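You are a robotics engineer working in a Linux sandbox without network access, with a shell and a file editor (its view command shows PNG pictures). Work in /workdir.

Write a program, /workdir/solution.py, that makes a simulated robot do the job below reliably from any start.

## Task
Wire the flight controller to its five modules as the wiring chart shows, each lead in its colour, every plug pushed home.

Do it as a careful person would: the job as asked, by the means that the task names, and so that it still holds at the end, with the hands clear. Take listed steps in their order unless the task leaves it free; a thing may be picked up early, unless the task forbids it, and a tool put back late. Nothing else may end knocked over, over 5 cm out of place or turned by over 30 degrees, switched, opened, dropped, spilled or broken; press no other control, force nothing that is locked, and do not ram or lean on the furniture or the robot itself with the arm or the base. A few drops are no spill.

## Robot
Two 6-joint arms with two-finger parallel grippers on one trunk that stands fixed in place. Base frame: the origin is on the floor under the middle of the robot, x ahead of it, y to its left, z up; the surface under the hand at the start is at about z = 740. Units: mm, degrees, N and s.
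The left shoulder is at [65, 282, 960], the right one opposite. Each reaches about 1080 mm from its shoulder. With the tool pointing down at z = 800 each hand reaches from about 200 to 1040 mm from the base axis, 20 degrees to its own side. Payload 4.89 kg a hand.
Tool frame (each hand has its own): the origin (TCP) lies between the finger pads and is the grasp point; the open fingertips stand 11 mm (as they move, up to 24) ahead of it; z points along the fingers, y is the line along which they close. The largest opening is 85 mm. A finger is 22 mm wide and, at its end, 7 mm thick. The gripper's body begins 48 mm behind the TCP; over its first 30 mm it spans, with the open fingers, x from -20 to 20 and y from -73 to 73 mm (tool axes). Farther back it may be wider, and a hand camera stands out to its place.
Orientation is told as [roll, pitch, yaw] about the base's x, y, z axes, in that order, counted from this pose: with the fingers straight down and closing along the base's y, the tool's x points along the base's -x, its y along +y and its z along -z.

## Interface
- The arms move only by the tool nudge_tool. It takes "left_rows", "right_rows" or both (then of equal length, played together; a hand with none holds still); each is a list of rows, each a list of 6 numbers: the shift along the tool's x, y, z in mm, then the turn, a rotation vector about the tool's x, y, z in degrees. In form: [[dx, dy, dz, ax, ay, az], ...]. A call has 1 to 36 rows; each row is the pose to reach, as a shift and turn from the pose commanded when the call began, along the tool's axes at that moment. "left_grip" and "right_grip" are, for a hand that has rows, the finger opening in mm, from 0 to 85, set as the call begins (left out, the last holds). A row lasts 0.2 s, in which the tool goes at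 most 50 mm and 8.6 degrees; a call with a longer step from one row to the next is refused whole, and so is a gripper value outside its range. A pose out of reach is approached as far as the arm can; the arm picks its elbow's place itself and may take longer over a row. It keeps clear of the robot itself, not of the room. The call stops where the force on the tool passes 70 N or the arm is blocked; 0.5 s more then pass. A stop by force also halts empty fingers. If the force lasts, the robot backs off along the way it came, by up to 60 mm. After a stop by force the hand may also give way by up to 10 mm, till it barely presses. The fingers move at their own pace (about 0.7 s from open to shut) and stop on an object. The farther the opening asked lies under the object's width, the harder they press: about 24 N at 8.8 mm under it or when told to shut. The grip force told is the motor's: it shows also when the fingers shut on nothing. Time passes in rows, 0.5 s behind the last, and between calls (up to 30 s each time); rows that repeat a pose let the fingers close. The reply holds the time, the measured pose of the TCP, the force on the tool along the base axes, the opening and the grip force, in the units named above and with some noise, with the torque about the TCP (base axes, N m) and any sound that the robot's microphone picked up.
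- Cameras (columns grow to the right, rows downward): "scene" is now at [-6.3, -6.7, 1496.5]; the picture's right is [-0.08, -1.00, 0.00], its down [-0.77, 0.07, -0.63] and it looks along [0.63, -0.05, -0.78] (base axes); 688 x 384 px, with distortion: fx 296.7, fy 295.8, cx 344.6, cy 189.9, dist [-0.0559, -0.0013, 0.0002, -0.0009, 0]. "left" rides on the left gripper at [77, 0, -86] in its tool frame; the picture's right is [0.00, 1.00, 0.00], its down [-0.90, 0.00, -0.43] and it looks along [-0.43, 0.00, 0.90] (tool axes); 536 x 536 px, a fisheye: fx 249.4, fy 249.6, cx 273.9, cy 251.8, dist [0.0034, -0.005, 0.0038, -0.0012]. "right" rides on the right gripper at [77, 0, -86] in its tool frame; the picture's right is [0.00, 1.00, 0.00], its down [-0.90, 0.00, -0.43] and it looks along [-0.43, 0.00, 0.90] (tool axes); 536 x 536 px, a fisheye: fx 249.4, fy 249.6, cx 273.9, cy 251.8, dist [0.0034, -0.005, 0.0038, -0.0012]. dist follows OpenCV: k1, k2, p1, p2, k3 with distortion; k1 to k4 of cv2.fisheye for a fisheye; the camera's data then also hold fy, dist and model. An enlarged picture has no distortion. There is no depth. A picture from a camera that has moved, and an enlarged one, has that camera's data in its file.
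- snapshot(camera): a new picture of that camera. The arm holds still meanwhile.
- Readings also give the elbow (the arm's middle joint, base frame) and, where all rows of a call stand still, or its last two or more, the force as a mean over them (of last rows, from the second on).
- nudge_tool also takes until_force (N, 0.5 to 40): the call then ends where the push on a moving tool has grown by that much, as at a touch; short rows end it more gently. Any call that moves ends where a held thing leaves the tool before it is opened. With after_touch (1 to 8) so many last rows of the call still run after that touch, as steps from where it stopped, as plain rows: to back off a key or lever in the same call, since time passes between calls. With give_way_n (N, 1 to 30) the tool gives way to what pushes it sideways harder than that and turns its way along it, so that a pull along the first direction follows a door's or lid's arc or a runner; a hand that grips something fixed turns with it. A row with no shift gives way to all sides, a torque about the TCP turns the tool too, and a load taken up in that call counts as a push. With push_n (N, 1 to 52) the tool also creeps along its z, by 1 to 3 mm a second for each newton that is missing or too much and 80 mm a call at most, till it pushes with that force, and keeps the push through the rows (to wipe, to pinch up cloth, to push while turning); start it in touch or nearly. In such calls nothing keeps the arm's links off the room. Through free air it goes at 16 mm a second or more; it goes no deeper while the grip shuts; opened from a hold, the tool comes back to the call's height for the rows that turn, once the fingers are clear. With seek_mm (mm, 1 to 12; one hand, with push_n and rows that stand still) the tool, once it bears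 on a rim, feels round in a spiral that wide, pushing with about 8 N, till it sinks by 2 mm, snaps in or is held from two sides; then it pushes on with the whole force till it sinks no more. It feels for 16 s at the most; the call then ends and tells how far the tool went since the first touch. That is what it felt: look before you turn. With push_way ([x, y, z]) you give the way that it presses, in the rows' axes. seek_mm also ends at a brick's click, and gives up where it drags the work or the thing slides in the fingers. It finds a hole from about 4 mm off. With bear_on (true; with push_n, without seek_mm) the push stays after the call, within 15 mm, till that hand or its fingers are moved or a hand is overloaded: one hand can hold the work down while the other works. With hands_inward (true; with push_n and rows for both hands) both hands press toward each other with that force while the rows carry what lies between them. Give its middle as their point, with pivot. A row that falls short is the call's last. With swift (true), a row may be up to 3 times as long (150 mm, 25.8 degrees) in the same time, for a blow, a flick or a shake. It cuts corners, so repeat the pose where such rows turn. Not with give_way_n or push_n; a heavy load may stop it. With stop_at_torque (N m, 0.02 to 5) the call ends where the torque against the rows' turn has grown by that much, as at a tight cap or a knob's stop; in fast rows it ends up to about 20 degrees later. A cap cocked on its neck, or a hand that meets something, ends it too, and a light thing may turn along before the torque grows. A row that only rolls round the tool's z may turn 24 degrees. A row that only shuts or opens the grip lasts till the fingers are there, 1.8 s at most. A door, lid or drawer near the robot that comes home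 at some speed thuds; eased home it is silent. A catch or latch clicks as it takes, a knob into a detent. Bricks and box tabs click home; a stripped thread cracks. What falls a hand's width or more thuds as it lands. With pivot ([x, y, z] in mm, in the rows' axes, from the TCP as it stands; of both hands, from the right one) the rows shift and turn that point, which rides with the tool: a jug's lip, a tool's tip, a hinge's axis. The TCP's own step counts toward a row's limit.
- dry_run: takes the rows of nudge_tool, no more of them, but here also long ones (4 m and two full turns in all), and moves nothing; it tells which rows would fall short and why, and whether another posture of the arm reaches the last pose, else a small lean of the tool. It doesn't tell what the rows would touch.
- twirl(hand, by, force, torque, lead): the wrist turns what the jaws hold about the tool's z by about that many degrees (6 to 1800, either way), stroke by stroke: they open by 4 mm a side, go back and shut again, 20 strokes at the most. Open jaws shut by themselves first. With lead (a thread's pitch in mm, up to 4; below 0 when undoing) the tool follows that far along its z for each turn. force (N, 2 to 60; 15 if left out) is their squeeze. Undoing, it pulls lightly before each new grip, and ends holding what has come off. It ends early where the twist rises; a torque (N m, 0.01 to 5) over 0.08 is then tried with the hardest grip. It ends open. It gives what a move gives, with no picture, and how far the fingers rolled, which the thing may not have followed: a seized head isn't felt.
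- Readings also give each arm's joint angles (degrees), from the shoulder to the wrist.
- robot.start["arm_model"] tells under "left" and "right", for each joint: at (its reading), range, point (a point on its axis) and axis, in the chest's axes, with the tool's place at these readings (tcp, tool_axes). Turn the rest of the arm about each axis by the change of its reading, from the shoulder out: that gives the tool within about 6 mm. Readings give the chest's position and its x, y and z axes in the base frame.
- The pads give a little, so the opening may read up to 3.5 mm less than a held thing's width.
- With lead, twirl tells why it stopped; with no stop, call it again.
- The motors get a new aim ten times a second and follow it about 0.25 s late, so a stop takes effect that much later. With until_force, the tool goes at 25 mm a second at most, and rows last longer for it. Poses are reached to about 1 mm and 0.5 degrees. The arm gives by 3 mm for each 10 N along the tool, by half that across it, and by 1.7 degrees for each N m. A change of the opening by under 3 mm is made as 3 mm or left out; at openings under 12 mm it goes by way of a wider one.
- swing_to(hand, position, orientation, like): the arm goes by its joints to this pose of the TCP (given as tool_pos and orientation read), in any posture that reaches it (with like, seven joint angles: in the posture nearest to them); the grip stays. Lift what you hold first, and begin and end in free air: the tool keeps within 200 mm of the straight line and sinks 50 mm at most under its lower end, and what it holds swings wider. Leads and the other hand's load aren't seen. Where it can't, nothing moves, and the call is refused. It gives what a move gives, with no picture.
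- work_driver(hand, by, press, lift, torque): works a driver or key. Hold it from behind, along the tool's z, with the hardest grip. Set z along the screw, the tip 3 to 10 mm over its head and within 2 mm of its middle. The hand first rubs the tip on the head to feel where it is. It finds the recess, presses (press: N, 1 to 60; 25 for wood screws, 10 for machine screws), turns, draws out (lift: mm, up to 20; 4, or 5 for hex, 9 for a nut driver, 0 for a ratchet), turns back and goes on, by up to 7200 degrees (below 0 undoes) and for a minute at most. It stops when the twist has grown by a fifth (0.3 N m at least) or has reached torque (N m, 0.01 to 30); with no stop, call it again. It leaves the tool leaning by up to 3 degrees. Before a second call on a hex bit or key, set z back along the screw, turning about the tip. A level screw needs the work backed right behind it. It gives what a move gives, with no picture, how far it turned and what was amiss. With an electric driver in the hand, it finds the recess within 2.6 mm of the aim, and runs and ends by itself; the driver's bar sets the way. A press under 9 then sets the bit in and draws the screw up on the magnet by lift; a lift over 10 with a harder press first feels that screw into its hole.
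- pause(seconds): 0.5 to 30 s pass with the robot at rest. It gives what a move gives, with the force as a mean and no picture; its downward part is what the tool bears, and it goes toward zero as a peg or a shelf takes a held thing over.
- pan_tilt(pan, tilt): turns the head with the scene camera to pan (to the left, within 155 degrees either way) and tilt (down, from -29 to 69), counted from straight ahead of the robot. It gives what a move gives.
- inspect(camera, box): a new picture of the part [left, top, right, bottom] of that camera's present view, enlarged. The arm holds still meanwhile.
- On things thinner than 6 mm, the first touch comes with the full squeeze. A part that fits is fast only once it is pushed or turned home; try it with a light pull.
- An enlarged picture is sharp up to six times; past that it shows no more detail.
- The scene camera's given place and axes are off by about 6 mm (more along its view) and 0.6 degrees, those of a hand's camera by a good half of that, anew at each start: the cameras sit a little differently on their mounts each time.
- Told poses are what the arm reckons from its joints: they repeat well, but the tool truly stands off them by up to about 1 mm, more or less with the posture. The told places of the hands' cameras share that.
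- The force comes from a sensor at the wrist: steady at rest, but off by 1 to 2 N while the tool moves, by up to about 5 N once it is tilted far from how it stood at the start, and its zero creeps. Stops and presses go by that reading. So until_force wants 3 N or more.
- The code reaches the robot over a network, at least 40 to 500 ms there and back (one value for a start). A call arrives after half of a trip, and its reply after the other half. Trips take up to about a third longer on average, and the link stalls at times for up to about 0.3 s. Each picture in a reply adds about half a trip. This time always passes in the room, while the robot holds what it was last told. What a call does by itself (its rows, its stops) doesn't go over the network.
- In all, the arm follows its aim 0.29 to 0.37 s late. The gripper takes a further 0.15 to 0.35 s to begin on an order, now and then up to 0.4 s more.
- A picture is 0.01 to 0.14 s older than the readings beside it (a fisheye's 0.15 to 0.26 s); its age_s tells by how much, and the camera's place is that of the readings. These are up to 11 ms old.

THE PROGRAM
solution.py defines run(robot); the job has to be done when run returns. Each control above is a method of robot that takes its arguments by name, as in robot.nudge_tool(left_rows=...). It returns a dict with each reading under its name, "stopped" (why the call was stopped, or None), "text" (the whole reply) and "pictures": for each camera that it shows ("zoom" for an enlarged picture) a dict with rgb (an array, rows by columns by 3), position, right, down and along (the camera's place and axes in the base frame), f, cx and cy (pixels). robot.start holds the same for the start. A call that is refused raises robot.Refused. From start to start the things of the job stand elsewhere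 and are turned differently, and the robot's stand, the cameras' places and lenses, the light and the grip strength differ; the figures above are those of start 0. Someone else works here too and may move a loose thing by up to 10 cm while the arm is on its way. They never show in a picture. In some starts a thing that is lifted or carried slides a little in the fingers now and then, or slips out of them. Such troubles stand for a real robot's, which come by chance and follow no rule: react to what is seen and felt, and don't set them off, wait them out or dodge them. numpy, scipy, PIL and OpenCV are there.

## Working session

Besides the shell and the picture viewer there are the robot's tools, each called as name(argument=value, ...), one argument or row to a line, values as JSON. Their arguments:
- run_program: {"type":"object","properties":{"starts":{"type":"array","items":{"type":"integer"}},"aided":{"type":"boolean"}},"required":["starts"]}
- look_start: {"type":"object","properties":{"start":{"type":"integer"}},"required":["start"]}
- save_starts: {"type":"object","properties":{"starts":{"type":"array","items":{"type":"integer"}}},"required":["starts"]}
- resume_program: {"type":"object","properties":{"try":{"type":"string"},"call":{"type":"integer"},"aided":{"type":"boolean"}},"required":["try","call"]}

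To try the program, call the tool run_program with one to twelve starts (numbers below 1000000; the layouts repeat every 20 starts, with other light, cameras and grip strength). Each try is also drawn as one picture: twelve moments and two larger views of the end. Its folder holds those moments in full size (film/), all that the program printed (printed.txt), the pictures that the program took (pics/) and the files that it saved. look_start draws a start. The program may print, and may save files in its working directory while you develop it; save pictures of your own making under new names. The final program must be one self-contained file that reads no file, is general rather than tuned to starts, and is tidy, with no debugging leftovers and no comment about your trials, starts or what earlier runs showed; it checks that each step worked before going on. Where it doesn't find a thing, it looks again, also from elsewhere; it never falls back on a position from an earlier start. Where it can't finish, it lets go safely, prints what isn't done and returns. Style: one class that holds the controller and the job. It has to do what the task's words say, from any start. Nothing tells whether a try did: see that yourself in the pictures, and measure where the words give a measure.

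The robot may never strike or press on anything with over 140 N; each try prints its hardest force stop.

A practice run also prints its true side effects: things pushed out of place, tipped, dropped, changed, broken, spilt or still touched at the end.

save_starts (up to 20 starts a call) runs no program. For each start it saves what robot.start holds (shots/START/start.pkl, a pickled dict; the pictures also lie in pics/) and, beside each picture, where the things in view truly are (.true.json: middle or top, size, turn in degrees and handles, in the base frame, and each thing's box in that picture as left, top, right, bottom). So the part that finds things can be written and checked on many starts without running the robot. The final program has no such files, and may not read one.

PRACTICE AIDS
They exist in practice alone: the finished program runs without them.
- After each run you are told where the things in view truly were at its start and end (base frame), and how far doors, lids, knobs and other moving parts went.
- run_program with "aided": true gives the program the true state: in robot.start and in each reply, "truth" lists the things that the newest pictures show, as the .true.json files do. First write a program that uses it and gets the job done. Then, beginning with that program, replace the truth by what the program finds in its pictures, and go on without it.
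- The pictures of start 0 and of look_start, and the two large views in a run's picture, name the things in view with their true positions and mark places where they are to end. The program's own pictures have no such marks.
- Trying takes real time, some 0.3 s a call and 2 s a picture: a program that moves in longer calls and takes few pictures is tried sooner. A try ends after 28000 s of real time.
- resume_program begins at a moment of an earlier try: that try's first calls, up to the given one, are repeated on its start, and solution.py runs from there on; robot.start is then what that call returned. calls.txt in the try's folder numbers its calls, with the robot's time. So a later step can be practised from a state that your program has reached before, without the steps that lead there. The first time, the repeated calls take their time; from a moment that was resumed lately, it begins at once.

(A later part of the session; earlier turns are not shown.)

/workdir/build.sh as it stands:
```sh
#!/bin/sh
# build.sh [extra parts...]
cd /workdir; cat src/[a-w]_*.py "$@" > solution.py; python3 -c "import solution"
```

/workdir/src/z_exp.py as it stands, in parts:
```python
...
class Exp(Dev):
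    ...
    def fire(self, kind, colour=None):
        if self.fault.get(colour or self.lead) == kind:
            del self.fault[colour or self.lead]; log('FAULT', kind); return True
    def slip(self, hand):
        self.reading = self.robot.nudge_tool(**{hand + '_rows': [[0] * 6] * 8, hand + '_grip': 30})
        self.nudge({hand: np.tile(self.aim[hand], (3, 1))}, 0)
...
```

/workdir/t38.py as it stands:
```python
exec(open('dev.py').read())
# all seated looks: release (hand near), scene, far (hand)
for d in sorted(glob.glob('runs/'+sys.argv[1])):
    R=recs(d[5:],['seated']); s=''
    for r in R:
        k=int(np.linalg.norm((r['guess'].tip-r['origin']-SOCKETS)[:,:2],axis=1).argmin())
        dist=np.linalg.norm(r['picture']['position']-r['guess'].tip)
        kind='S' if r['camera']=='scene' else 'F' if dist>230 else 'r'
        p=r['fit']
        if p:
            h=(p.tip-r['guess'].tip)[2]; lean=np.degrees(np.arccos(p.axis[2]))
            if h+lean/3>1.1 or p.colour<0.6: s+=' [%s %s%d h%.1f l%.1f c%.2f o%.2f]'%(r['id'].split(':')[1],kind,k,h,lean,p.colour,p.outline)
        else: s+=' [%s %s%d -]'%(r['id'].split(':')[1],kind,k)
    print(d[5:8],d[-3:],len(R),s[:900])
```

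run_program(
  starts=[205,206,207,208,209,211,213,216,217,218,219,203],
)

```text
start 205: the program ran to its end; ended at 918 s after 362 calls; force stops 0; side effects: none; picture: runs/023_start205/film.png
truly, at the start (base frame, mm): red lead middle [583.0, -304.0, 743.0]; red plug middle [597.0, -193.0, 746.0], turned -19.0 degrees; red plug middle [639.0, -207.0, 746.0], turned -19.0 degrees; yellow lead middle [764.0, 420.0, 743.0]; yellow plug middle [765.0, 308.0, 746.0], turned 12.0 degrees; yellow plug middle [808.0, 317.0, 746.0], turned 12.0 degrees; green lead middle [565.0, 353.0, 743.0]; green plug middle [570.0, 241.0, 746.0], turned 14.0 degrees; green plug middle [612.0, 252.0, 746.0], turned 14.0 degrees; blue lead middle [791.0, -283.0, 743.0]; blue plug middle [732.0, -188.0, 746.0], turned 21.0 degrees; blue plug middle [773.0, -172.0, 746.0], turned 21.0 degrees; white lead middle [965.0, 375.0, 743.0]; white plug middle [915.0, 275.0, 746.0], turned -15.0 degrees; white plug middle [957.0, 263.0, 746.0], turned -15.0 degrees
truly, at the end (base frame, mm): red lead middle [770.0, 93.0, 825.0]; red plug middle [774.0, 50.0, 787.0], turned 82.0 degrees; red plug middle [696.0, 122.0, 787.0], turned 156.0 degrees; yellow lead middle [761.0, 132.0, 821.0]; yellow plug middle [774.0, 194.0, 787.0], turned 144.0 degrees; yellow plug middle [696.0, 86.0, 787.0], turned 70.0 degrees; green lead middle [763.0, 0.0, 850.0]; green plug middle [696.0, 50.0, 787.0], turned -157.0 degrees; green plug middle [774.0, -94.0, 787.0], turned 129.0 degrees; blue lead middle [764.0, 43.0, 817.0]; blue plug middle [696.0, 14.0, 787.0], turned 22.0 degrees; blue plug middle [774.0, 122.0, 787.0], turned 87.0 degrees; white lead middle [742.0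, 30.0, 842.0]; white plug middle [696.0, -22.0, 787.0], turned 128.0 degrees; white plug middle [774.0, -22.0, 787.0], turned 138.0 degrees
blue lead in work: a plug slipped out of the fingers
white lead in work: a plug sits too askew in the fingers
All five leads are plugged in and checked.
912

start 206: the program ran to its end; ended at 859 s after 315 calls; force stops 0; side effects: none; picture: runs/023_start206/film.png
truly, at the start (base frame, mm): red lead middle [523.0, -333.0, 743.0]; red plug middle [499.0, -224.0, 746.0], turned 1.0 degrees; red plug middle [543.0, -223.0, 746.0], turned 1.0 degrees; yellow lead middle [674.0, 344.0, 743.0]; yellow plug middle [660.0, 233.0, 746.0], turned 4.0 degrees; yellow plug middle [704.0, 237.0, 746.0], turned 4.0 degrees; green lead middle [450.0, 227.0, 743.0]; green plug middle [491.0, 123.0, 746.0], turned 33.0 degrees; green plug middle [528.0, 147.0, 746.0], turned 33.0 degrees; blue lead middle [795.0, -376.0, 743.0]; blue plug middle [733.0, -282.0, 746.0], turned 22.0 degrees; blue plug middle [773.0, -266.0, 746.0], turned 22.0 degrees; white lead middle [809.0, 331.0, 743.0]; white plug middle [787.0, 221.0, 746.0], turned 0.0 degrees; white plug middle [831.0, 221.0, 746.0], turned 0.0 degrees; wiring chart middle [934.0, -52.0, 873.0], turned -81.0 degrees
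truly, at the end (base frame, mm): red lead middle [669.0, 43.0, 823.0]; red plug middle [674.0, 0.0, 787.0], turned 83.0 degrees; red plug middle [596.0, 72.0, 787.0], turned 154.0 degrees; yellow lead middle [661.0, 83.0, 821.0]; yellow plug middle [674.0, 144.0, 787.0], turned 144.0 degrees; yellow plug middle [596.0, 36.0, 787.0], turned 70.0 degrees; green lead middle [642.0, -57.0, 859.0]; green plug middle [596.0, 0.0, 787.0], turned -156.0 degrees; green plug middle [674.0, -144.0, 787.0], turned 129.0 degrees; blue lead middle [665.0, -8.0, 817.0]; blue plug middle [596.0, -36.0, 787.0], turned 23.0 degrees; blue plug middle [674.0, 72.0, 787.0], turned 85.0 degrees; white lead middle [650.0, -24.0, 844.0]; white plug middle [596.0, -72.0, 787.0], turned -156.0 degrees; white plug middle [674.0, -72.0, 787.0], turned 129.0 degrees
All five leads are plugged in and checked.
850

start 207: the program ran to its end; ended at 736 s after 314 calls; force stops 0; side effects: none; picture: runs/023_start207/film.png
truly, at the start (base frame, mm): red lead middle [536.0, -363.0, 743.0]; red plug middle [549.0, -252.0, 746.0], turned -18.0 degrees; red plug middle [591.0, -266.0, 746.0], turned -18.0 degrees; yellow lead middle [806.0, 263.0, 743.0]; yellow plug middle [766.0, 158.0, 746.0], turned -9.0 degrees; yellow plug middle [810.0, 151.0, 746.0], turned -9.0 degrees; green lead middle [711.0, 276.0, 743.0]; green plug middle [639.0, 191.0, 746.0], turned -29.0 degrees; green plug middle [677.0, 170.0, 746.0], turned -29.0 degrees; blue lead middle [736.0, -428.0, 743.0]; blue plug middle [696.0, -324.0, 746.0], turned 10.0 degrees; blue plug middle [739.0, -317.0, 746.0], turned 10.0 degrees; white lead middle [883.0, 250.0, 743.0]; white plug middle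 [865.0, 140.0, 746.0], turned 2.0 degrees; white plug middle [909.0, 141.0, 746.0], turned 2.0 degrees
truly, at the end (base frame, mm): red lead middle [770.0, -56.0, 825.0]; red plug middle [774.0, -100.0, 787.0], turned 82.0 degrees; red plug middle [696.0, -28.0, 787.0], turned 156.0 degrees; yellow lead middle [761.0, -18.0, 821.0]; yellow plug middle [774.0, 44.0, 787.0], turned 144.0 degrees; yellow plug middle [696.0, -64.0, 787.0], turned 70.0 degrees; green lead middle [760.0, -152.0, 851.0]; green plug middle [695.0, -100.0, 787.0], turned -156.0 degrees; green plug middle [774.0, -244.0, 787.0], turned 129.0 degrees; blue lead middle [765.0, -108.0, 817.0]; blue plug middle [696.0, -136.0, 787.0], turned 23.0 degrees; blue plug middle [774.0, -28.0, 787.0], turned 85.0 degrees; white lead middle [741.0, -115.0, 843.0]; white plug middle [696.0, -172.0, 787.0], turned -157.0 degrees; white plug middle [774.0, -172.0, 787.0], turned 127.0 degrees
All five leads are plugged in and checked.
732

start 208: the program ran to its end; ended at 802 s after 343 calls; force stops 0; side effects: none; picture: runs/023_start208/film.png
truly, at the start (base frame, mm): red lead middle [577.0, -205.0, 743.0]; red plug middle [542.0, -99.0, 746.0], turned 7.0 degrees; red plug middle [586.0, -94.0, 746.0], turned 7.0 degrees; yellow lead middle [765.0, 445.0, 744.0]; yellow plug middle [711.0, 346.0, 747.0], turned -24.0 degrees; yellow plug middle [754.0, 334.0, 747.0], turned -18.0 degrees; green lead middle [518.0, 458.0, 743.0]; green plug middle [529.0, 347.0, 746.0], turned 17.0 degrees; green plug middle [571.0, 360.0, 746.0], turned 17.0 degrees; blue lead middle [697.0, -250.0, 743.0]; blue plug middle [710.0, -139.0, 746.0], turned -18.0 degrees; blue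 plug middle [752.0, -152.0, 746.0], turned -18.0 degrees; white lead middle [772.0, 403.0, 744.0]; white plug middle [818.0, 302.0, 746.0], turned 36.0 degrees; white plug middle [854.0, 325.0, 746.0], turned 38.0 degrees
truly, at the end (base frame, mm): red lead middle [720.0, 145.0, 825.0]; red plug middle [724.0, 100.0, 787.0], turned 82.0 degrees; red plug middle [646.0, 172.0, 787.0], turned 155.0 degrees; yellow lead middle [677.0, 177.0, 832.0]; yellow plug middle [724.0, 244.0, 787.0], turned -137.0 degrees; yellow plug middle [646.0, 136.0, 787.0], turned -119.0 degrees; green lead middle [693.0, 50.0, 851.0]; green plug middle [646.0, 100.0, 787.0], turned -157.0 degrees; green plug middle [724.0, -44.0, 787.0], turned 129.0 degrees; blue lead middle [714.0, 93.0, 817.0]; blue plug middle [646.0, 64.0, 787.0], turned 22.0 degrees; blue plug middle [724.0, 172.0, 787.0], turned 86.0 degrees; white lead middle [691.0, 83.0, 846.0]; white plug middle [646.0, 28.0, 787.0], turned -156.0 degrees; white plug middle [724.0, 28.0, 787.0], turned 126.0 degrees
yellow lead in work: a plug sits too askew in the fingers
All five leads are plugged in and checked.
798

start 209: the program ran to its end; ended at 800 s after 335 calls; force stops 0; side effects: none; picture: runs/023_start209/film.png
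truly, at the start (base frame, mm): red lead middle [556.0, -214.0, 743.0]; red plug middle [533.0, -105.0, 746.0], turned 0.0 degrees; red plug middle [577.0, -104.0, 746.0], turned 0.0 degrees; yellow lead middle [788.0, 486.0, 743.0]; yellow plug middle [727.0, 392.0, 746.0], turned -22.0 degrees; yellow plug middle [767.0, 376.0, 746.0], turned -22.0 degrees; green lead middle [579.0, 393.0, 743.0]; green plug middle [540.0, 288.0, 746.0], turned -9.0 degrees; green plug middle [584.0, 281.0, 746.0], turned -9.0 degrees; blue lead middle [727.0, -249.0, 743.0]; blue plug middle [770.0, -146.0, 746.0], turned -34.0 degrees; blue plug middle [807.0, -171.0, 746.0], turned -34.0 degrees; white lead middle [880.0, 460.0, 743.0]; white plug middle [855.0, 351.0, 746.0], turned -2.0 degrees; white plug middle [899.0, 350.0, 746.0], turned -2.0 degrees
truly, at the end (base frame, mm): red lead middle [720.0, 144.0, 826.0]; red plug middle [724.0, 100.0, 787.0], turned 82.0 degrees; red plug middle [646.0, 172.0, 787.0], turned 157.0 degrees; yellow lead middle [709.0, 183.0, 821.0]; yellow plug middle [724.0, 244.0, 787.0], turned 144.0 degrees; yellow plug middle [646.0, 136.0, 787.0], turned 79.0 degrees; green lead middle [711.0, 49.0, 850.0]; green plug middle [646.0, 100.0, 787.0], turned -156.0 degrees; green plug middle [724.0, -44.0, 787.0], turned 128.0 degrees; blue lead middle [714.0, 92.0, 817.0]; blue plug middle [646.0, 64.0, 787.0], turned 23.0 degrees; blue plug middle [724.0, 172.0, 787.0], turned 85.0 degrees; white lead middle [690.0, 84.0, 843.0]; white plug middle [646.0, 28.0, 787.0], turned -156.0 degrees; white plug middle [724.0, 28.0, 787.0], turned 130.0 degrees
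green lead in work: a plug slipped out of the fingers
All five leads are plugged in and checked.
795

start 211: the program ran to its end; ended at 720 s after 320 calls; force stops 0; side effects: none; picture: runs/023_start211/film.png
truly, at the start (base frame, mm): red lead middle [465.0, -419.0, 743.0]; red plug middle [465.0, -307.0, 746.0], turned -11.0 degrees; red plug middle [508.0, -316.0, 746.0], turned -11.0 degrees; yellow lead middle [715.0, 259.0, 743.0]; yellow plug middle [671.0, 156.0, 746.0], turned -12.0 degrees; yellow plug middle [714.0, 147.0, 746.0], turned -12.0 degrees; green lead middle [465.0, 206.0, 743.0]; green plug middle [454.0, 95.0, 746.0], turned 6.0 degrees; green plug middle [498.0, 99.0, 746.0], turned 6.0 degrees; blue lead middle [743.0, -428.0, 743.0]; blue plug middle [735.0, -316.0, 746.0], turned -8.0 degrees; blue plug middle [779.0, -322.0, 746.0], turned -8.0 degrees; white lead middle [770.0, 143.0, 743.0]; white plug middle [773.0, 31.0, 746.0], turned 13.0 degrees; white plug middle [816.0, 40.0, 746.0], turned 13.0 degrees
truly, at the end (base frame, mm): red lead middle [669.0, -57.0, 824.0]; red plug middle [674.0, -100.0, 787.0], turned 83.0 degrees; red plug middle [596.0, -28.0, 787.0], turned 155.0 degrees; yellow lead middle [661.0, -17.0, 821.0]; yellow plug middle [674.0, 45.0, 787.0], turned 143.0 degrees; yellow plug middle [596.0, -64.0, 787.0], turned 69.0 degrees; green lead middle [638.0, -158.0, 847.0]; green plug middle [596.0, -100.0, 787.0], turned -157.0 degrees; green plug middle [674.0, -244.0, 787.0], turned 129.0 degrees; blue lead middle [664.0, -108.0, 817.0]; blue plug middle [596.0, -136.0, 787.0], turned 23.0 degrees; blue plug middle [674.0, -28.0, 787.0], turned 85.0 degrees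; white lead middle [653.0, -167.0, 891.0]; white plug middle [674.0, -172.0, 787.0], turned 136.0 degrees; white plug middle [596.0, -172.0, 787.0], turned -157.0 degrees
All five leads are plugged in and checked.
718

start 213: the program ran to its end; ended at 823 s after 320 calls; force stops 0; side effects: none; picture: runs/023_start213/film.png
truly, at the start (base frame, mm): red lead middle [644.0, -223.0, 743.0]; red plug middle [581.0, -131.0, 746.0], turned 23.0 degrees; red plug middle [621.0, -113.0, 746.0], turned 23.0 degrees; yellow lead middle [831.0, 447.0, 744.0]; yellow plug middle [775.0, 350.0, 746.0], turned -18.0 degrees; yellow plug middle [817.0, 335.0, 747.0], turned -22.0 degrees; green lead middle [674.0, 403.0, 743.0]; green plug middle [639.0, 296.0, 746.0], turned -7.0 degrees; green plug middle [683.0, 291.0, 746.0], turned -7.0 degrees; blue lead middle [805.0, -341.0, 743.0]; blue plug middle [803.0, -229.0, 746.0], turned -11.0 degrees; blue plug middle [847.0, -238.0, 746.0], turned -11.0 degrees; white lead middle [864.0, 337.0, 743.0]; white plug middle [886.0, 227.0, 746.0], turned 23.0 degrees; white plug middle [927.0, 244.0, 746.0], turned 22.0 degrees
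truly, at the end (base frame, mm): red lead middle [770.0, 94.0, 825.0]; red plug middle [774.0, 50.0, 787.0], turned 82.0 degrees; red plug middle [696.0, 122.0, 787.0], turned 155.0 degrees; yellow lead middle [760.0, 132.0, 821.0]; yellow plug middle [774.0, 194.0, 787.0], turned 143.0 degrees; yellow plug middle [696.0, 86.0, 787.0], turned 78.0 degrees; green lead middle [738.0, -9.0, 848.0]; green plug middle [696.0, 50.0, 787.0], turned -156.0 degrees; green plug middle [774.0, -94.0, 787.0], turned 129.0 degrees; blue lead middle [765.0, 42.0, 816.0]; blue plug middle [696.0, 14.0, 787.0], turned 23.0 degrees; blue plug middle [774.0, 122.0, 787.0], turned 84.0 degrees; white lead middle [753.0, -19.0, 892.0]; white plug middle [774.0, -22.0, 787.0], turned 130.0 degrees; white plug middle [696.0, -22.0, 787.0], turned -156.0 degrees
All five leads are plugged in and checked.
816

start 216: the program ran to its end; ended at 718 s after 317 calls; force stops 0; side effects: none; picture: runs/023_start216/film.png
truly, at the start (base frame, mm): red lead middle [476.0, -304.0, 743.0]; red plug middle [483.0, -193.0, 746.0], turned -15.0 degrees; red plug middle [526.0, -204.0, 746.0], turned -15.0 degrees; yellow lead middle [715.0, 452.0, 743.0]; yellow plug middle [687.0, 343.0, 746.0], turned -3.0 degrees; yellow plug middle [731.0, 341.0, 746.0], turned -3.0 degrees; green lead middle [506.0, 400.0, 743.0]; green plug middle [510.0, 289.0, 746.0], turned 13.0 degrees; green plug middle [552.0, 299.0, 746.0], turned 13.0 degrees; blue lead middle [714.0, -290.0, 743.0]; blue plug middle [684.0, -182.0, 746.0], turned 4.0 degrees; blue plug middle [728.0, -179.0, 746.0], turned 4.0 degrees; white lead middle [782.0, 330.0, 743.0]; white plug middle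 [806.0, 220.0, 746.0], turned 27.0 degrees; white plug middle [845.0, 240.0, 746.0], turned 27.0 degrees
truly, at the end (base frame, mm): red lead middle [669.0, 93.0, 824.0]; red plug middle [674.0, 50.0, 787.0], turned 82.0 degrees; red plug middle [596.0, 122.0, 787.0], turned 155.0 degrees; yellow lead middle [660.0, 133.0, 821.0]; yellow plug middle [674.0, 194.0, 787.0], turned 144.0 degrees; yellow plug middle [596.0, 86.0, 787.0], turned 78.0 degrees; green lead middle [643.0, -3.0, 852.0]; green plug middle [596.0, 50.0, 787.0], turned -156.0 degrees; green plug middle [674.0, -94.0, 787.0], turned 130.0 degrees; blue lead middle [664.0, 42.0, 816.0]; blue plug middle [596.0, 14.0, 787.0], turned 23.0 degrees; blue plug middle [674.0, 122.0, 787.0], turned 87.0 degrees; white lead middle [656.0, 24.0, 829.0]; white plug middle [596.0, -22.0, 787.0], turned -156.0 degrees; white plug middle [674.0, -22.0, 787.0], turned 126.0 degrees
All five leads are plugged in and checked.
714

start 217: the program ran to its end; ended at 735 s after 320 calls; force stops 0; side effects: none; picture: runs/023_start217/film.png
truly, at the start (base frame, mm): red lead middle [672.0, -305.0, 743.0]; red plug middle [673.0, -193.0, 746.0], turned -12.0 degrees; red plug middle [716.0, -202.0, 746.0], turned -12.0 degrees; yellow lead middle [952.0, 308.0, 743.0]; yellow plug middle [939.0, 197.0, 746.0], turned 4.0 degrees; yellow plug middle [982.0, 200.0, 746.0], turned 4.0 degrees; green lead middle [611.0, 344.0, 743.0]; green plug middle [626.0, 233.0, 746.0], turned 19.0 degrees; green plug middle [668.0, 247.0, 746.0], turned 19.0 degrees; blue lead middle [773.0, -341.0, 743.0]; blue plug middle [812.0, -236.0, 746.0], turned -32.0 degrees; blue plug middle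 [849.0, -259.0, 746.0], turned -32.0 degrees; white lead middle [917.0, 379.0, 744.0]; white plug middle [904.0, 268.0, 746.0], turned 4.0 degrees; white plug middle [948.0, 272.0, 746.0], turned 5.0 degrees
truly, at the end (base frame, mm): red lead middle [820.0, 96.0, 827.0]; red plug middle [824.0, 50.0, 787.0], turned 82.0 degrees; red plug middle [746.0, 122.0, 787.0], turned 155.0 degrees; yellow lead middle [794.0, 124.0, 884.0]; yellow plug middle [746.0, 86.0, 787.0], turned 72.0 degrees; yellow plug middle [824.0, 194.0, 787.0], turned 144.0 degrees; green lead middle [787.0, -8.0, 848.0]; green plug middle [746.0, 50.0, 787.0], turned -157.0 degrees; green plug middle [824.0, -94.0, 787.0], turned 131.0 degrees; blue lead middle [815.0, 42.0, 817.0]; blue plug middle [746.0, 14.0, 787.0], turned 22.0 degrees; blue plug middle [824.0, 122.0, 787.0], turned 87.0 degrees; white lead middle [802.0, -17.0, 891.0]; white plug middle [824.0, -22.0, 787.0], turned 137.0 degrees; white plug middle [746.0, -22.0, 787.0], turned -157.0 degrees
All five leads are plugged in and checked.
731

start 218: the program ran to its end; ended at 734 s after 312 calls; force stops 0; side effects: none; picture: runs/023_start218/film.png
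truly, at the start (base frame, mm): red lead middle [639.0, -494.0, 743.0]; red plug middle [601.0, -388.0, 746.0], turned 9.0 degrees; red plug middle [644.0, -382.0, 746.0], turned 9.0 degrees; yellow lead middle [642.0, 258.0, 743.0]; yellow plug middle [677.0, 152.0, 746.0], turned 29.0 degrees; yellow plug middle [715.0, 174.0, 746.0], turned 29.0 degrees; green lead middle [498.0, 258.0, 743.0]; green plug middle [471.0, 149.0, 746.0], turned -3.0 degrees; green plug middle [515.0, 147.0, 746.0], turned -3.0 degrees; blue lead middle [570.0, -437.0, 743.0]; blue plug middle [543.0, -328.0, 746.0], turned 2.0 degrees; blue plug middle [587.0, -326.0, 746.0], turned 2.0 degrees; white lead middle [829.0, 180.0, 743.0]; white plug middle [839.0, 68.0, 746.0], turned 16.0 degrees; white plug middle [881.0, 81.0, 746.0], turned 16.0 degrees; wiring chart middle [934.0, -200.0, 873.0], turned -96.0 degrees
truly, at the end (base frame, mm): red lead middle [674.0, -41.0, 861.0]; red plug middle [596.0, -28.0, 787.0], turned 150.0 degrees; red plug middle [674.0, -100.0, 787.0], turned 83.0 degrees; yellow lead middle [659.0, -16.0, 821.0]; yellow plug middle [674.0, 44.0, 787.0], turned 143.0 degrees; yellow plug middle [596.0, -64.0, 787.0], turned 79.0 degrees; green lead middle [647.0, -153.0, 852.0]; green plug middle [596.0, -100.0, 787.0], turned -157.0 degrees; green plug middle [674.0, -244.0, 787.0], turned 129.0 degrees; blue lead middle [655.0, -99.0, 820.0]; blue plug middle [595.0, -136.0, 787.0], turned 23.0 degrees; blue plug middle [674.0, -28.0, 787.0], turned 85.0 degrees; white lead middle [654.0, -129.0, 822.0]; white plug middle [596.0, -172.0, 787.0], turned -156.0 degrees; white plug middle [674.0, -172.0, 787.0], turned 130.0 degrees
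All five leads are plugged in and checked.
730

start 219: the program ran to its end; ended at 709 s after 317 calls; force stops 0; side effects: none; picture: runs/023_start219/film.png
truly, at the start (base frame, mm): red lead middle [580.0, -185.0, 743.0]; red plug middle [540.0, -80.0, 746.0], turned 10.0 degrees; red plug middle [583.0, -73.0, 746.0], turned 10.0 degrees; yellow lead middle [695.0, 394.0, 743.0]; yellow plug middle [731.0, 288.0, 746.0], turned 30.0 degrees; yellow plug middle [769.0, 310.0, 746.0], turned 30.0 degrees; green lead middle [574.0, 323.0, 743.0]; green plug middle [531.0, 220.0, 746.0], turned -11.0 degrees; green plug middle [574.0, 211.0, 746.0], turned -11.0 degrees; blue lead middle [868.0, -326.0, 743.0]; blue plug middle [808.0, -231.0, 746.0], turned 21.0 degrees; blue plug middle [849.0, -216.0, 746.0], turned 21.0 degrees; white lead middle [828.0, 287.0, 743.0]; white plug middle [814.0, 174.0, 746.0], turned 8.0 degrees; white plug middle [857.0, 180.0, 746.0], turned 8.0 degrees; wiring chart middle [995.0, 62.0, 873.0], turned -92.0 degrees
truly, at the end (base frame, mm): red lead middle [719.0, 93.0, 825.0]; red plug middle [724.0, 50.0, 787.0], turned 82.0 degrees; red plug middle [646.0, 122.0, 787.0], turned 155.0 degrees; yellow lead middle [711.0, 132.0, 821.0]; yellow plug middle [724.0, 194.0, 787.0], turned 143.0 degrees; yellow plug middle [646.0, 86.0, 787.0], turned 69.0 degrees; green lead middle [686.0, -9.0, 847.0]; green plug middle [646.0, 50.0, 787.0], turned -157.0 degrees; green plug middle [724.0, -94.0, 787.0], turned 130.0 degrees; blue lead middle [715.0, 42.0, 817.0]; blue plug middle [646.0, 14.0, 787.0], turned 23.0 degrees; blue plug middle [724.0, 122.0, 787.0], turned 84.0 degrees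; white lead middle [697.0, -25.0, 893.0]; white plug middle [724.0, -22.0, 787.0], turned 130.0 degrees; white plug middle [646.0, -22.0, 787.0], turned -157.0 degrees
All five leads are plugged in and checked.
706

start 203: the program ran to its end; ended at 736 s after 317 calls; force stops 0; side effects: none; picture: runs/023_start203/film.png
truly, at the start (base frame, mm): red lead middle [657.0, -254.0, 744.0]; red plug middle [614.0, -149.0, 746.0], turned 12.0 degrees; red plug middle [658.0, -143.0, 746.0], turned 9.0 degrees; yellow lead middle [807.0, 429.0, 743.0]; yellow plug middle [766.0, 325.0, 746.0], turned -10.0 degrees; yellow plug middle [809.0, 317.0, 746.0], turned -10.0 degrees; green lead middle [684.0, 432.0, 743.0]; green plug middle [634.0, 332.0, 746.0], turned -15.0 degrees; green plug middle [677.0, 321.0, 746.0], turned -15.0 degrees; blue lead middle [711.0, -221.0, 744.0]; blue plug middle [738.0, -113.0, 746.0], turned -23.0 degrees; blue plug middle [779.0, -130.0, 746.0], turned -26.0 degrees; white lead middle [937.0, 397.0, 743.0]; white plug middle [933.0, 285.0, 746.0], turned 9.0 degrees; white plug middle [977.0, 292.0, 746.0], turned 9.0 degrees
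truly, at the end (base frame, mm): red lead middle [769.0, 143.0, 824.0]; red plug middle [774.0, 100.0, 787.0], turned 82.0 degrees; red plug middle [696.0, 172.0, 787.0], turned 156.0 degrees; yellow lead middle [761.0, 182.0, 821.0]; yellow plug middle [774.0, 244.0, 787.0], turned 144.0 degrees; yellow plug middle [696.0, 136.0, 787.0], turned 79.0 degrees; green lead middle [753.0, 47.0, 840.0]; green plug middle [696.0, 100.0, 787.0], turned -157.0 degrees; green plug middle [774.0, -44.0, 787.0], turned 130.0 degrees; blue lead middle [720.0, 143.0, 861.0]; blue plug middle [774.0, 172.0, 787.0], turned 147.0 degrees; blue plug middle [696.0, 64.0, 787.0], turned -67.0 degrees; white lead middle [752.0, 73.0, 817.0]; white plug middle [696.0, 28.0, 787.0], turned -158.0 degrees; white plug middle [774.0, 28.0, 787.0], turned 130.0 degrees
All five leads are plugged in and checked.
732
```

```bash
cd /workdir && cat src/z_exp.py && python3 t38.py '023*' | sed 's/\[[0-9]* r[48] h-\?0\.[0-9] l[01]\.[0-9] c0\.[45][0-9] o0\.[23][0-9]\]//g'
```

```text
FAULTS = ['slip2', 'slide', 'hidden', 'slipholder', 'sliptaker', 'proud1', 'proud2', 'proud3', 'none', 'none']
class Exp(Dev):
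    def set_up(self):
        super().set_up()
        rng = np.random.default_rng(int(abs(self.origin[0] * 100)))
        self.fault = dict(zip(self.wanted, map(str, rng.permutation(FAULTS)))); self.barred = None
        print(self.fault); log(self.fault)
    def fire(self, kind, colour=None):
        if self.fault.get(colour or self.lead) == kind:
            del self.fault[colour or self.lead]; log('FAULT', kind); return True
    def slip(self, hand):
        self.reading = self.robot.nudge_tool(**{hand + '_rows': [[0] * 6] * 8, hand + '_grip': 30})
        self.nudge({hand: np.tile(self.aim[hand], (3, 1))}, 0)
    def plug_grasps(self, colour, pair):
        if self.barred == colour: return []
        slide = self.fault.get(colour) == 'slide'
        if slide:
            for p in pair: p.clutter = max(p.clutter, 0.16)
        G = list(super().plug_grasps(colour, pair))
        for g in G: g.cost -= 49 * slide
        return G
    def fetch_lead(self, colours):
        if self.fire('cord', colours[0]): self.barred, colours = colours[0], colours[:1]
        try: super().fetch_lead(colours)
        finally: self.barred = None
    def pick_up(self, grasp):
        self.fire('slide', grasp.colour)
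        super().pick_up(grasp)
        if self.fire('lay1'): self.spoiled = set(self.held)
    def bring(self, hand, tips, yaw, speed):
        super().bring(hand, tips, yaw, speed)
        if len(self.held) == 2:
            if self.fire('slipholder'): self.slip(OTHER[hand])
            if self.fire('sliptaker'): self.slip(hand)
    def plug_in_next(self):
        if self.ends_seated(self.lead):
            if self.fire('slip2'): self.slip(*self.held)
            if self.fire('layfixed'): self.give_up_grip(*self.held, 'injected')
            if self.fire('unplug'): self.barred = self.lead; self.slip(*self.held)
        super().plug_in_next()
    blind = False
    def look_at_seated(self, camera, socket):
        return SimpleNamespace(excess=-1) if self.blind else super().look_at_seated(camera, socket)
    def check_plug(self, socket):
        if self.fire('hidden', self.seated[socket]): self.hide = 3
        super().check_plug(socket)
    hide = 0
    def locate(self, camera, guess, kind, colour=None):
        if kind == 'seated' and self.hide: self.hide -= 1; return None
        return super().locate(camera, guess, kind, colour)
    def plug_in(self, hand, socket, yaw):
        if self.fault.get(self.lead) == 'sweep':
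            self.awkward.append((socket, 999))
            if len(self.held) == 1: self.fire('sweep')
        super().plug_in(hand, socket, yaw)
    def let_go(self, hand, socket):
        kind = self.fault.get(self.lead, '')
        if kind.startswith('proud') and (len(self.held) == 1) == (socket % 2 == 0 or len(self.held) == 1):
            self.fire(kind); d = self.doubted
            for _ in range(6):
                self.creep(hand, 2 * UP, 15)
                if self.heard('pop'): break
            self.creep(hand, -3 * UP, 15)
            if kind != 'proud2': self.doubted = d
            else: self.doubted = self.doubted | {socket}
            self.blind = kind != 'proud1'
        try: super().let_go(hand, socket)
        finally: self.blind = False
CLASS = Exp
023 203 21    [72 S6 h-1.5 l2.7 c0.52 o0.22]
023 205 23    [85 S7 -] [86 F7 -] [88 S6 h0.1 l1.2 c0.37 o0.24]
023 206 22   [71 S7 -] [72 F7 h-1.0 l2.9 c0.53 o0.19] [73 F7 -]
023 207 23    [71 S7 h-0.2 l1.9 c0.46 o0.23] [72 F7 -] [73 F7 -] [74 S6 h0.3 l0.9 c0.59 o0.22]
023 208 23   [41 r4 h-0.1 l1.3 c0.60 o0.31] [78 S7 h-0.6 l1.0 c0.58 o0.21] [79 F7 -] [81 S6 h-0.1 l1.4 c0.54 o0.26]
023 209 23   [77 S7 -] [78 F7 -] [80 S6 h0.1 l1.2 c0.56 o0.20]
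023 211 25   [71 S7 h-0.1 l0.6 c0.59 o0.22] [72 F7 h-0.9 l2.8 c0.44 o0.19] [73 F7 -] [77 S8 h-0.2 l0.6 c0.56 o0.30] [78 F8 h0.3 l0.5 c0.56 o0.25] [79 F8 h-0.9 l1.8 c0.40 o0.23]
023 213 23   [71 S7 -] [72 F7 -] [73 F7 -] [74 S6 h0.3 l1.4 c0.36 o0.22]
023 216 22    [73 S7 -] [74 F7 h-0.7 l2.7 c0.34 o0.18] [75 F7 -]
023 217 23    [71 S7 h0.4 l1.5 c0.46 o0.18] [72 F7 h0.5 l0.2 c0.40 o0.14] [73 F7 h-0.3 l2.2 c0.53 o0.18] [74 S6 h0.3 l1.5 c0.59 o0.25]
023 218 21    [72 S6 -]
023 219 23    [71 S7 -] [72 F7 h0.3 l0.4 c0.40 o0.17] [73 F7 h-1.1 l2.3 c0.53 o0.19] [74 S6 h-0.0 l1.1 c0.53 o0.22]
```

```bash
cd /workdir && python3 - <<'E'
p='src/z_exp.py'; s=open(p).read()
s=s.replace("FAULTS = ['slip2', 'slide', 'hidden', 'slipholder', 'sliptaker', 'proud1', 'proud2', 'proud3', 'none', 'none']","FAULTS = ['slip2', 'carry1', 'carry2', 'carry3', 'come1', 'come2', 'slipholder', 'proud1', 'proud2', 'none']")
s=s.replace("    blind = False\n    def look_at","""    carry = None
    def carry_to_front(self, hand):
        self.carry = 0
        try: super().carry_to_front(hand)
        finally: self.carry = None
    def nudge(self, paths, grip=None, guard=None):
        if self.carry is not None and self.held:
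            self.carry += 1
            if self.fire('carry%d' % self.carry):
                n = len(next(iter(paths.values())))
                super().nudge({h: p[:max(n * 2 // 3, 1)] for h, p in paths.items()}); self.carry = None; self.slip(*self.held)
        super().nudge(paths, grip, guard)
    def come_to(self, hand, socket, yaw):
        super().come_to(hand, socket, yaw)
        if self.fire('come%d' % len(self.held)): self.slip(hand)
    blind = False
    def look_at""")
open(p,'w').write(s)
E
./build.sh src/x_dev.py src/y_dev.py src/z_exp.py
```

```text
(no output)
```

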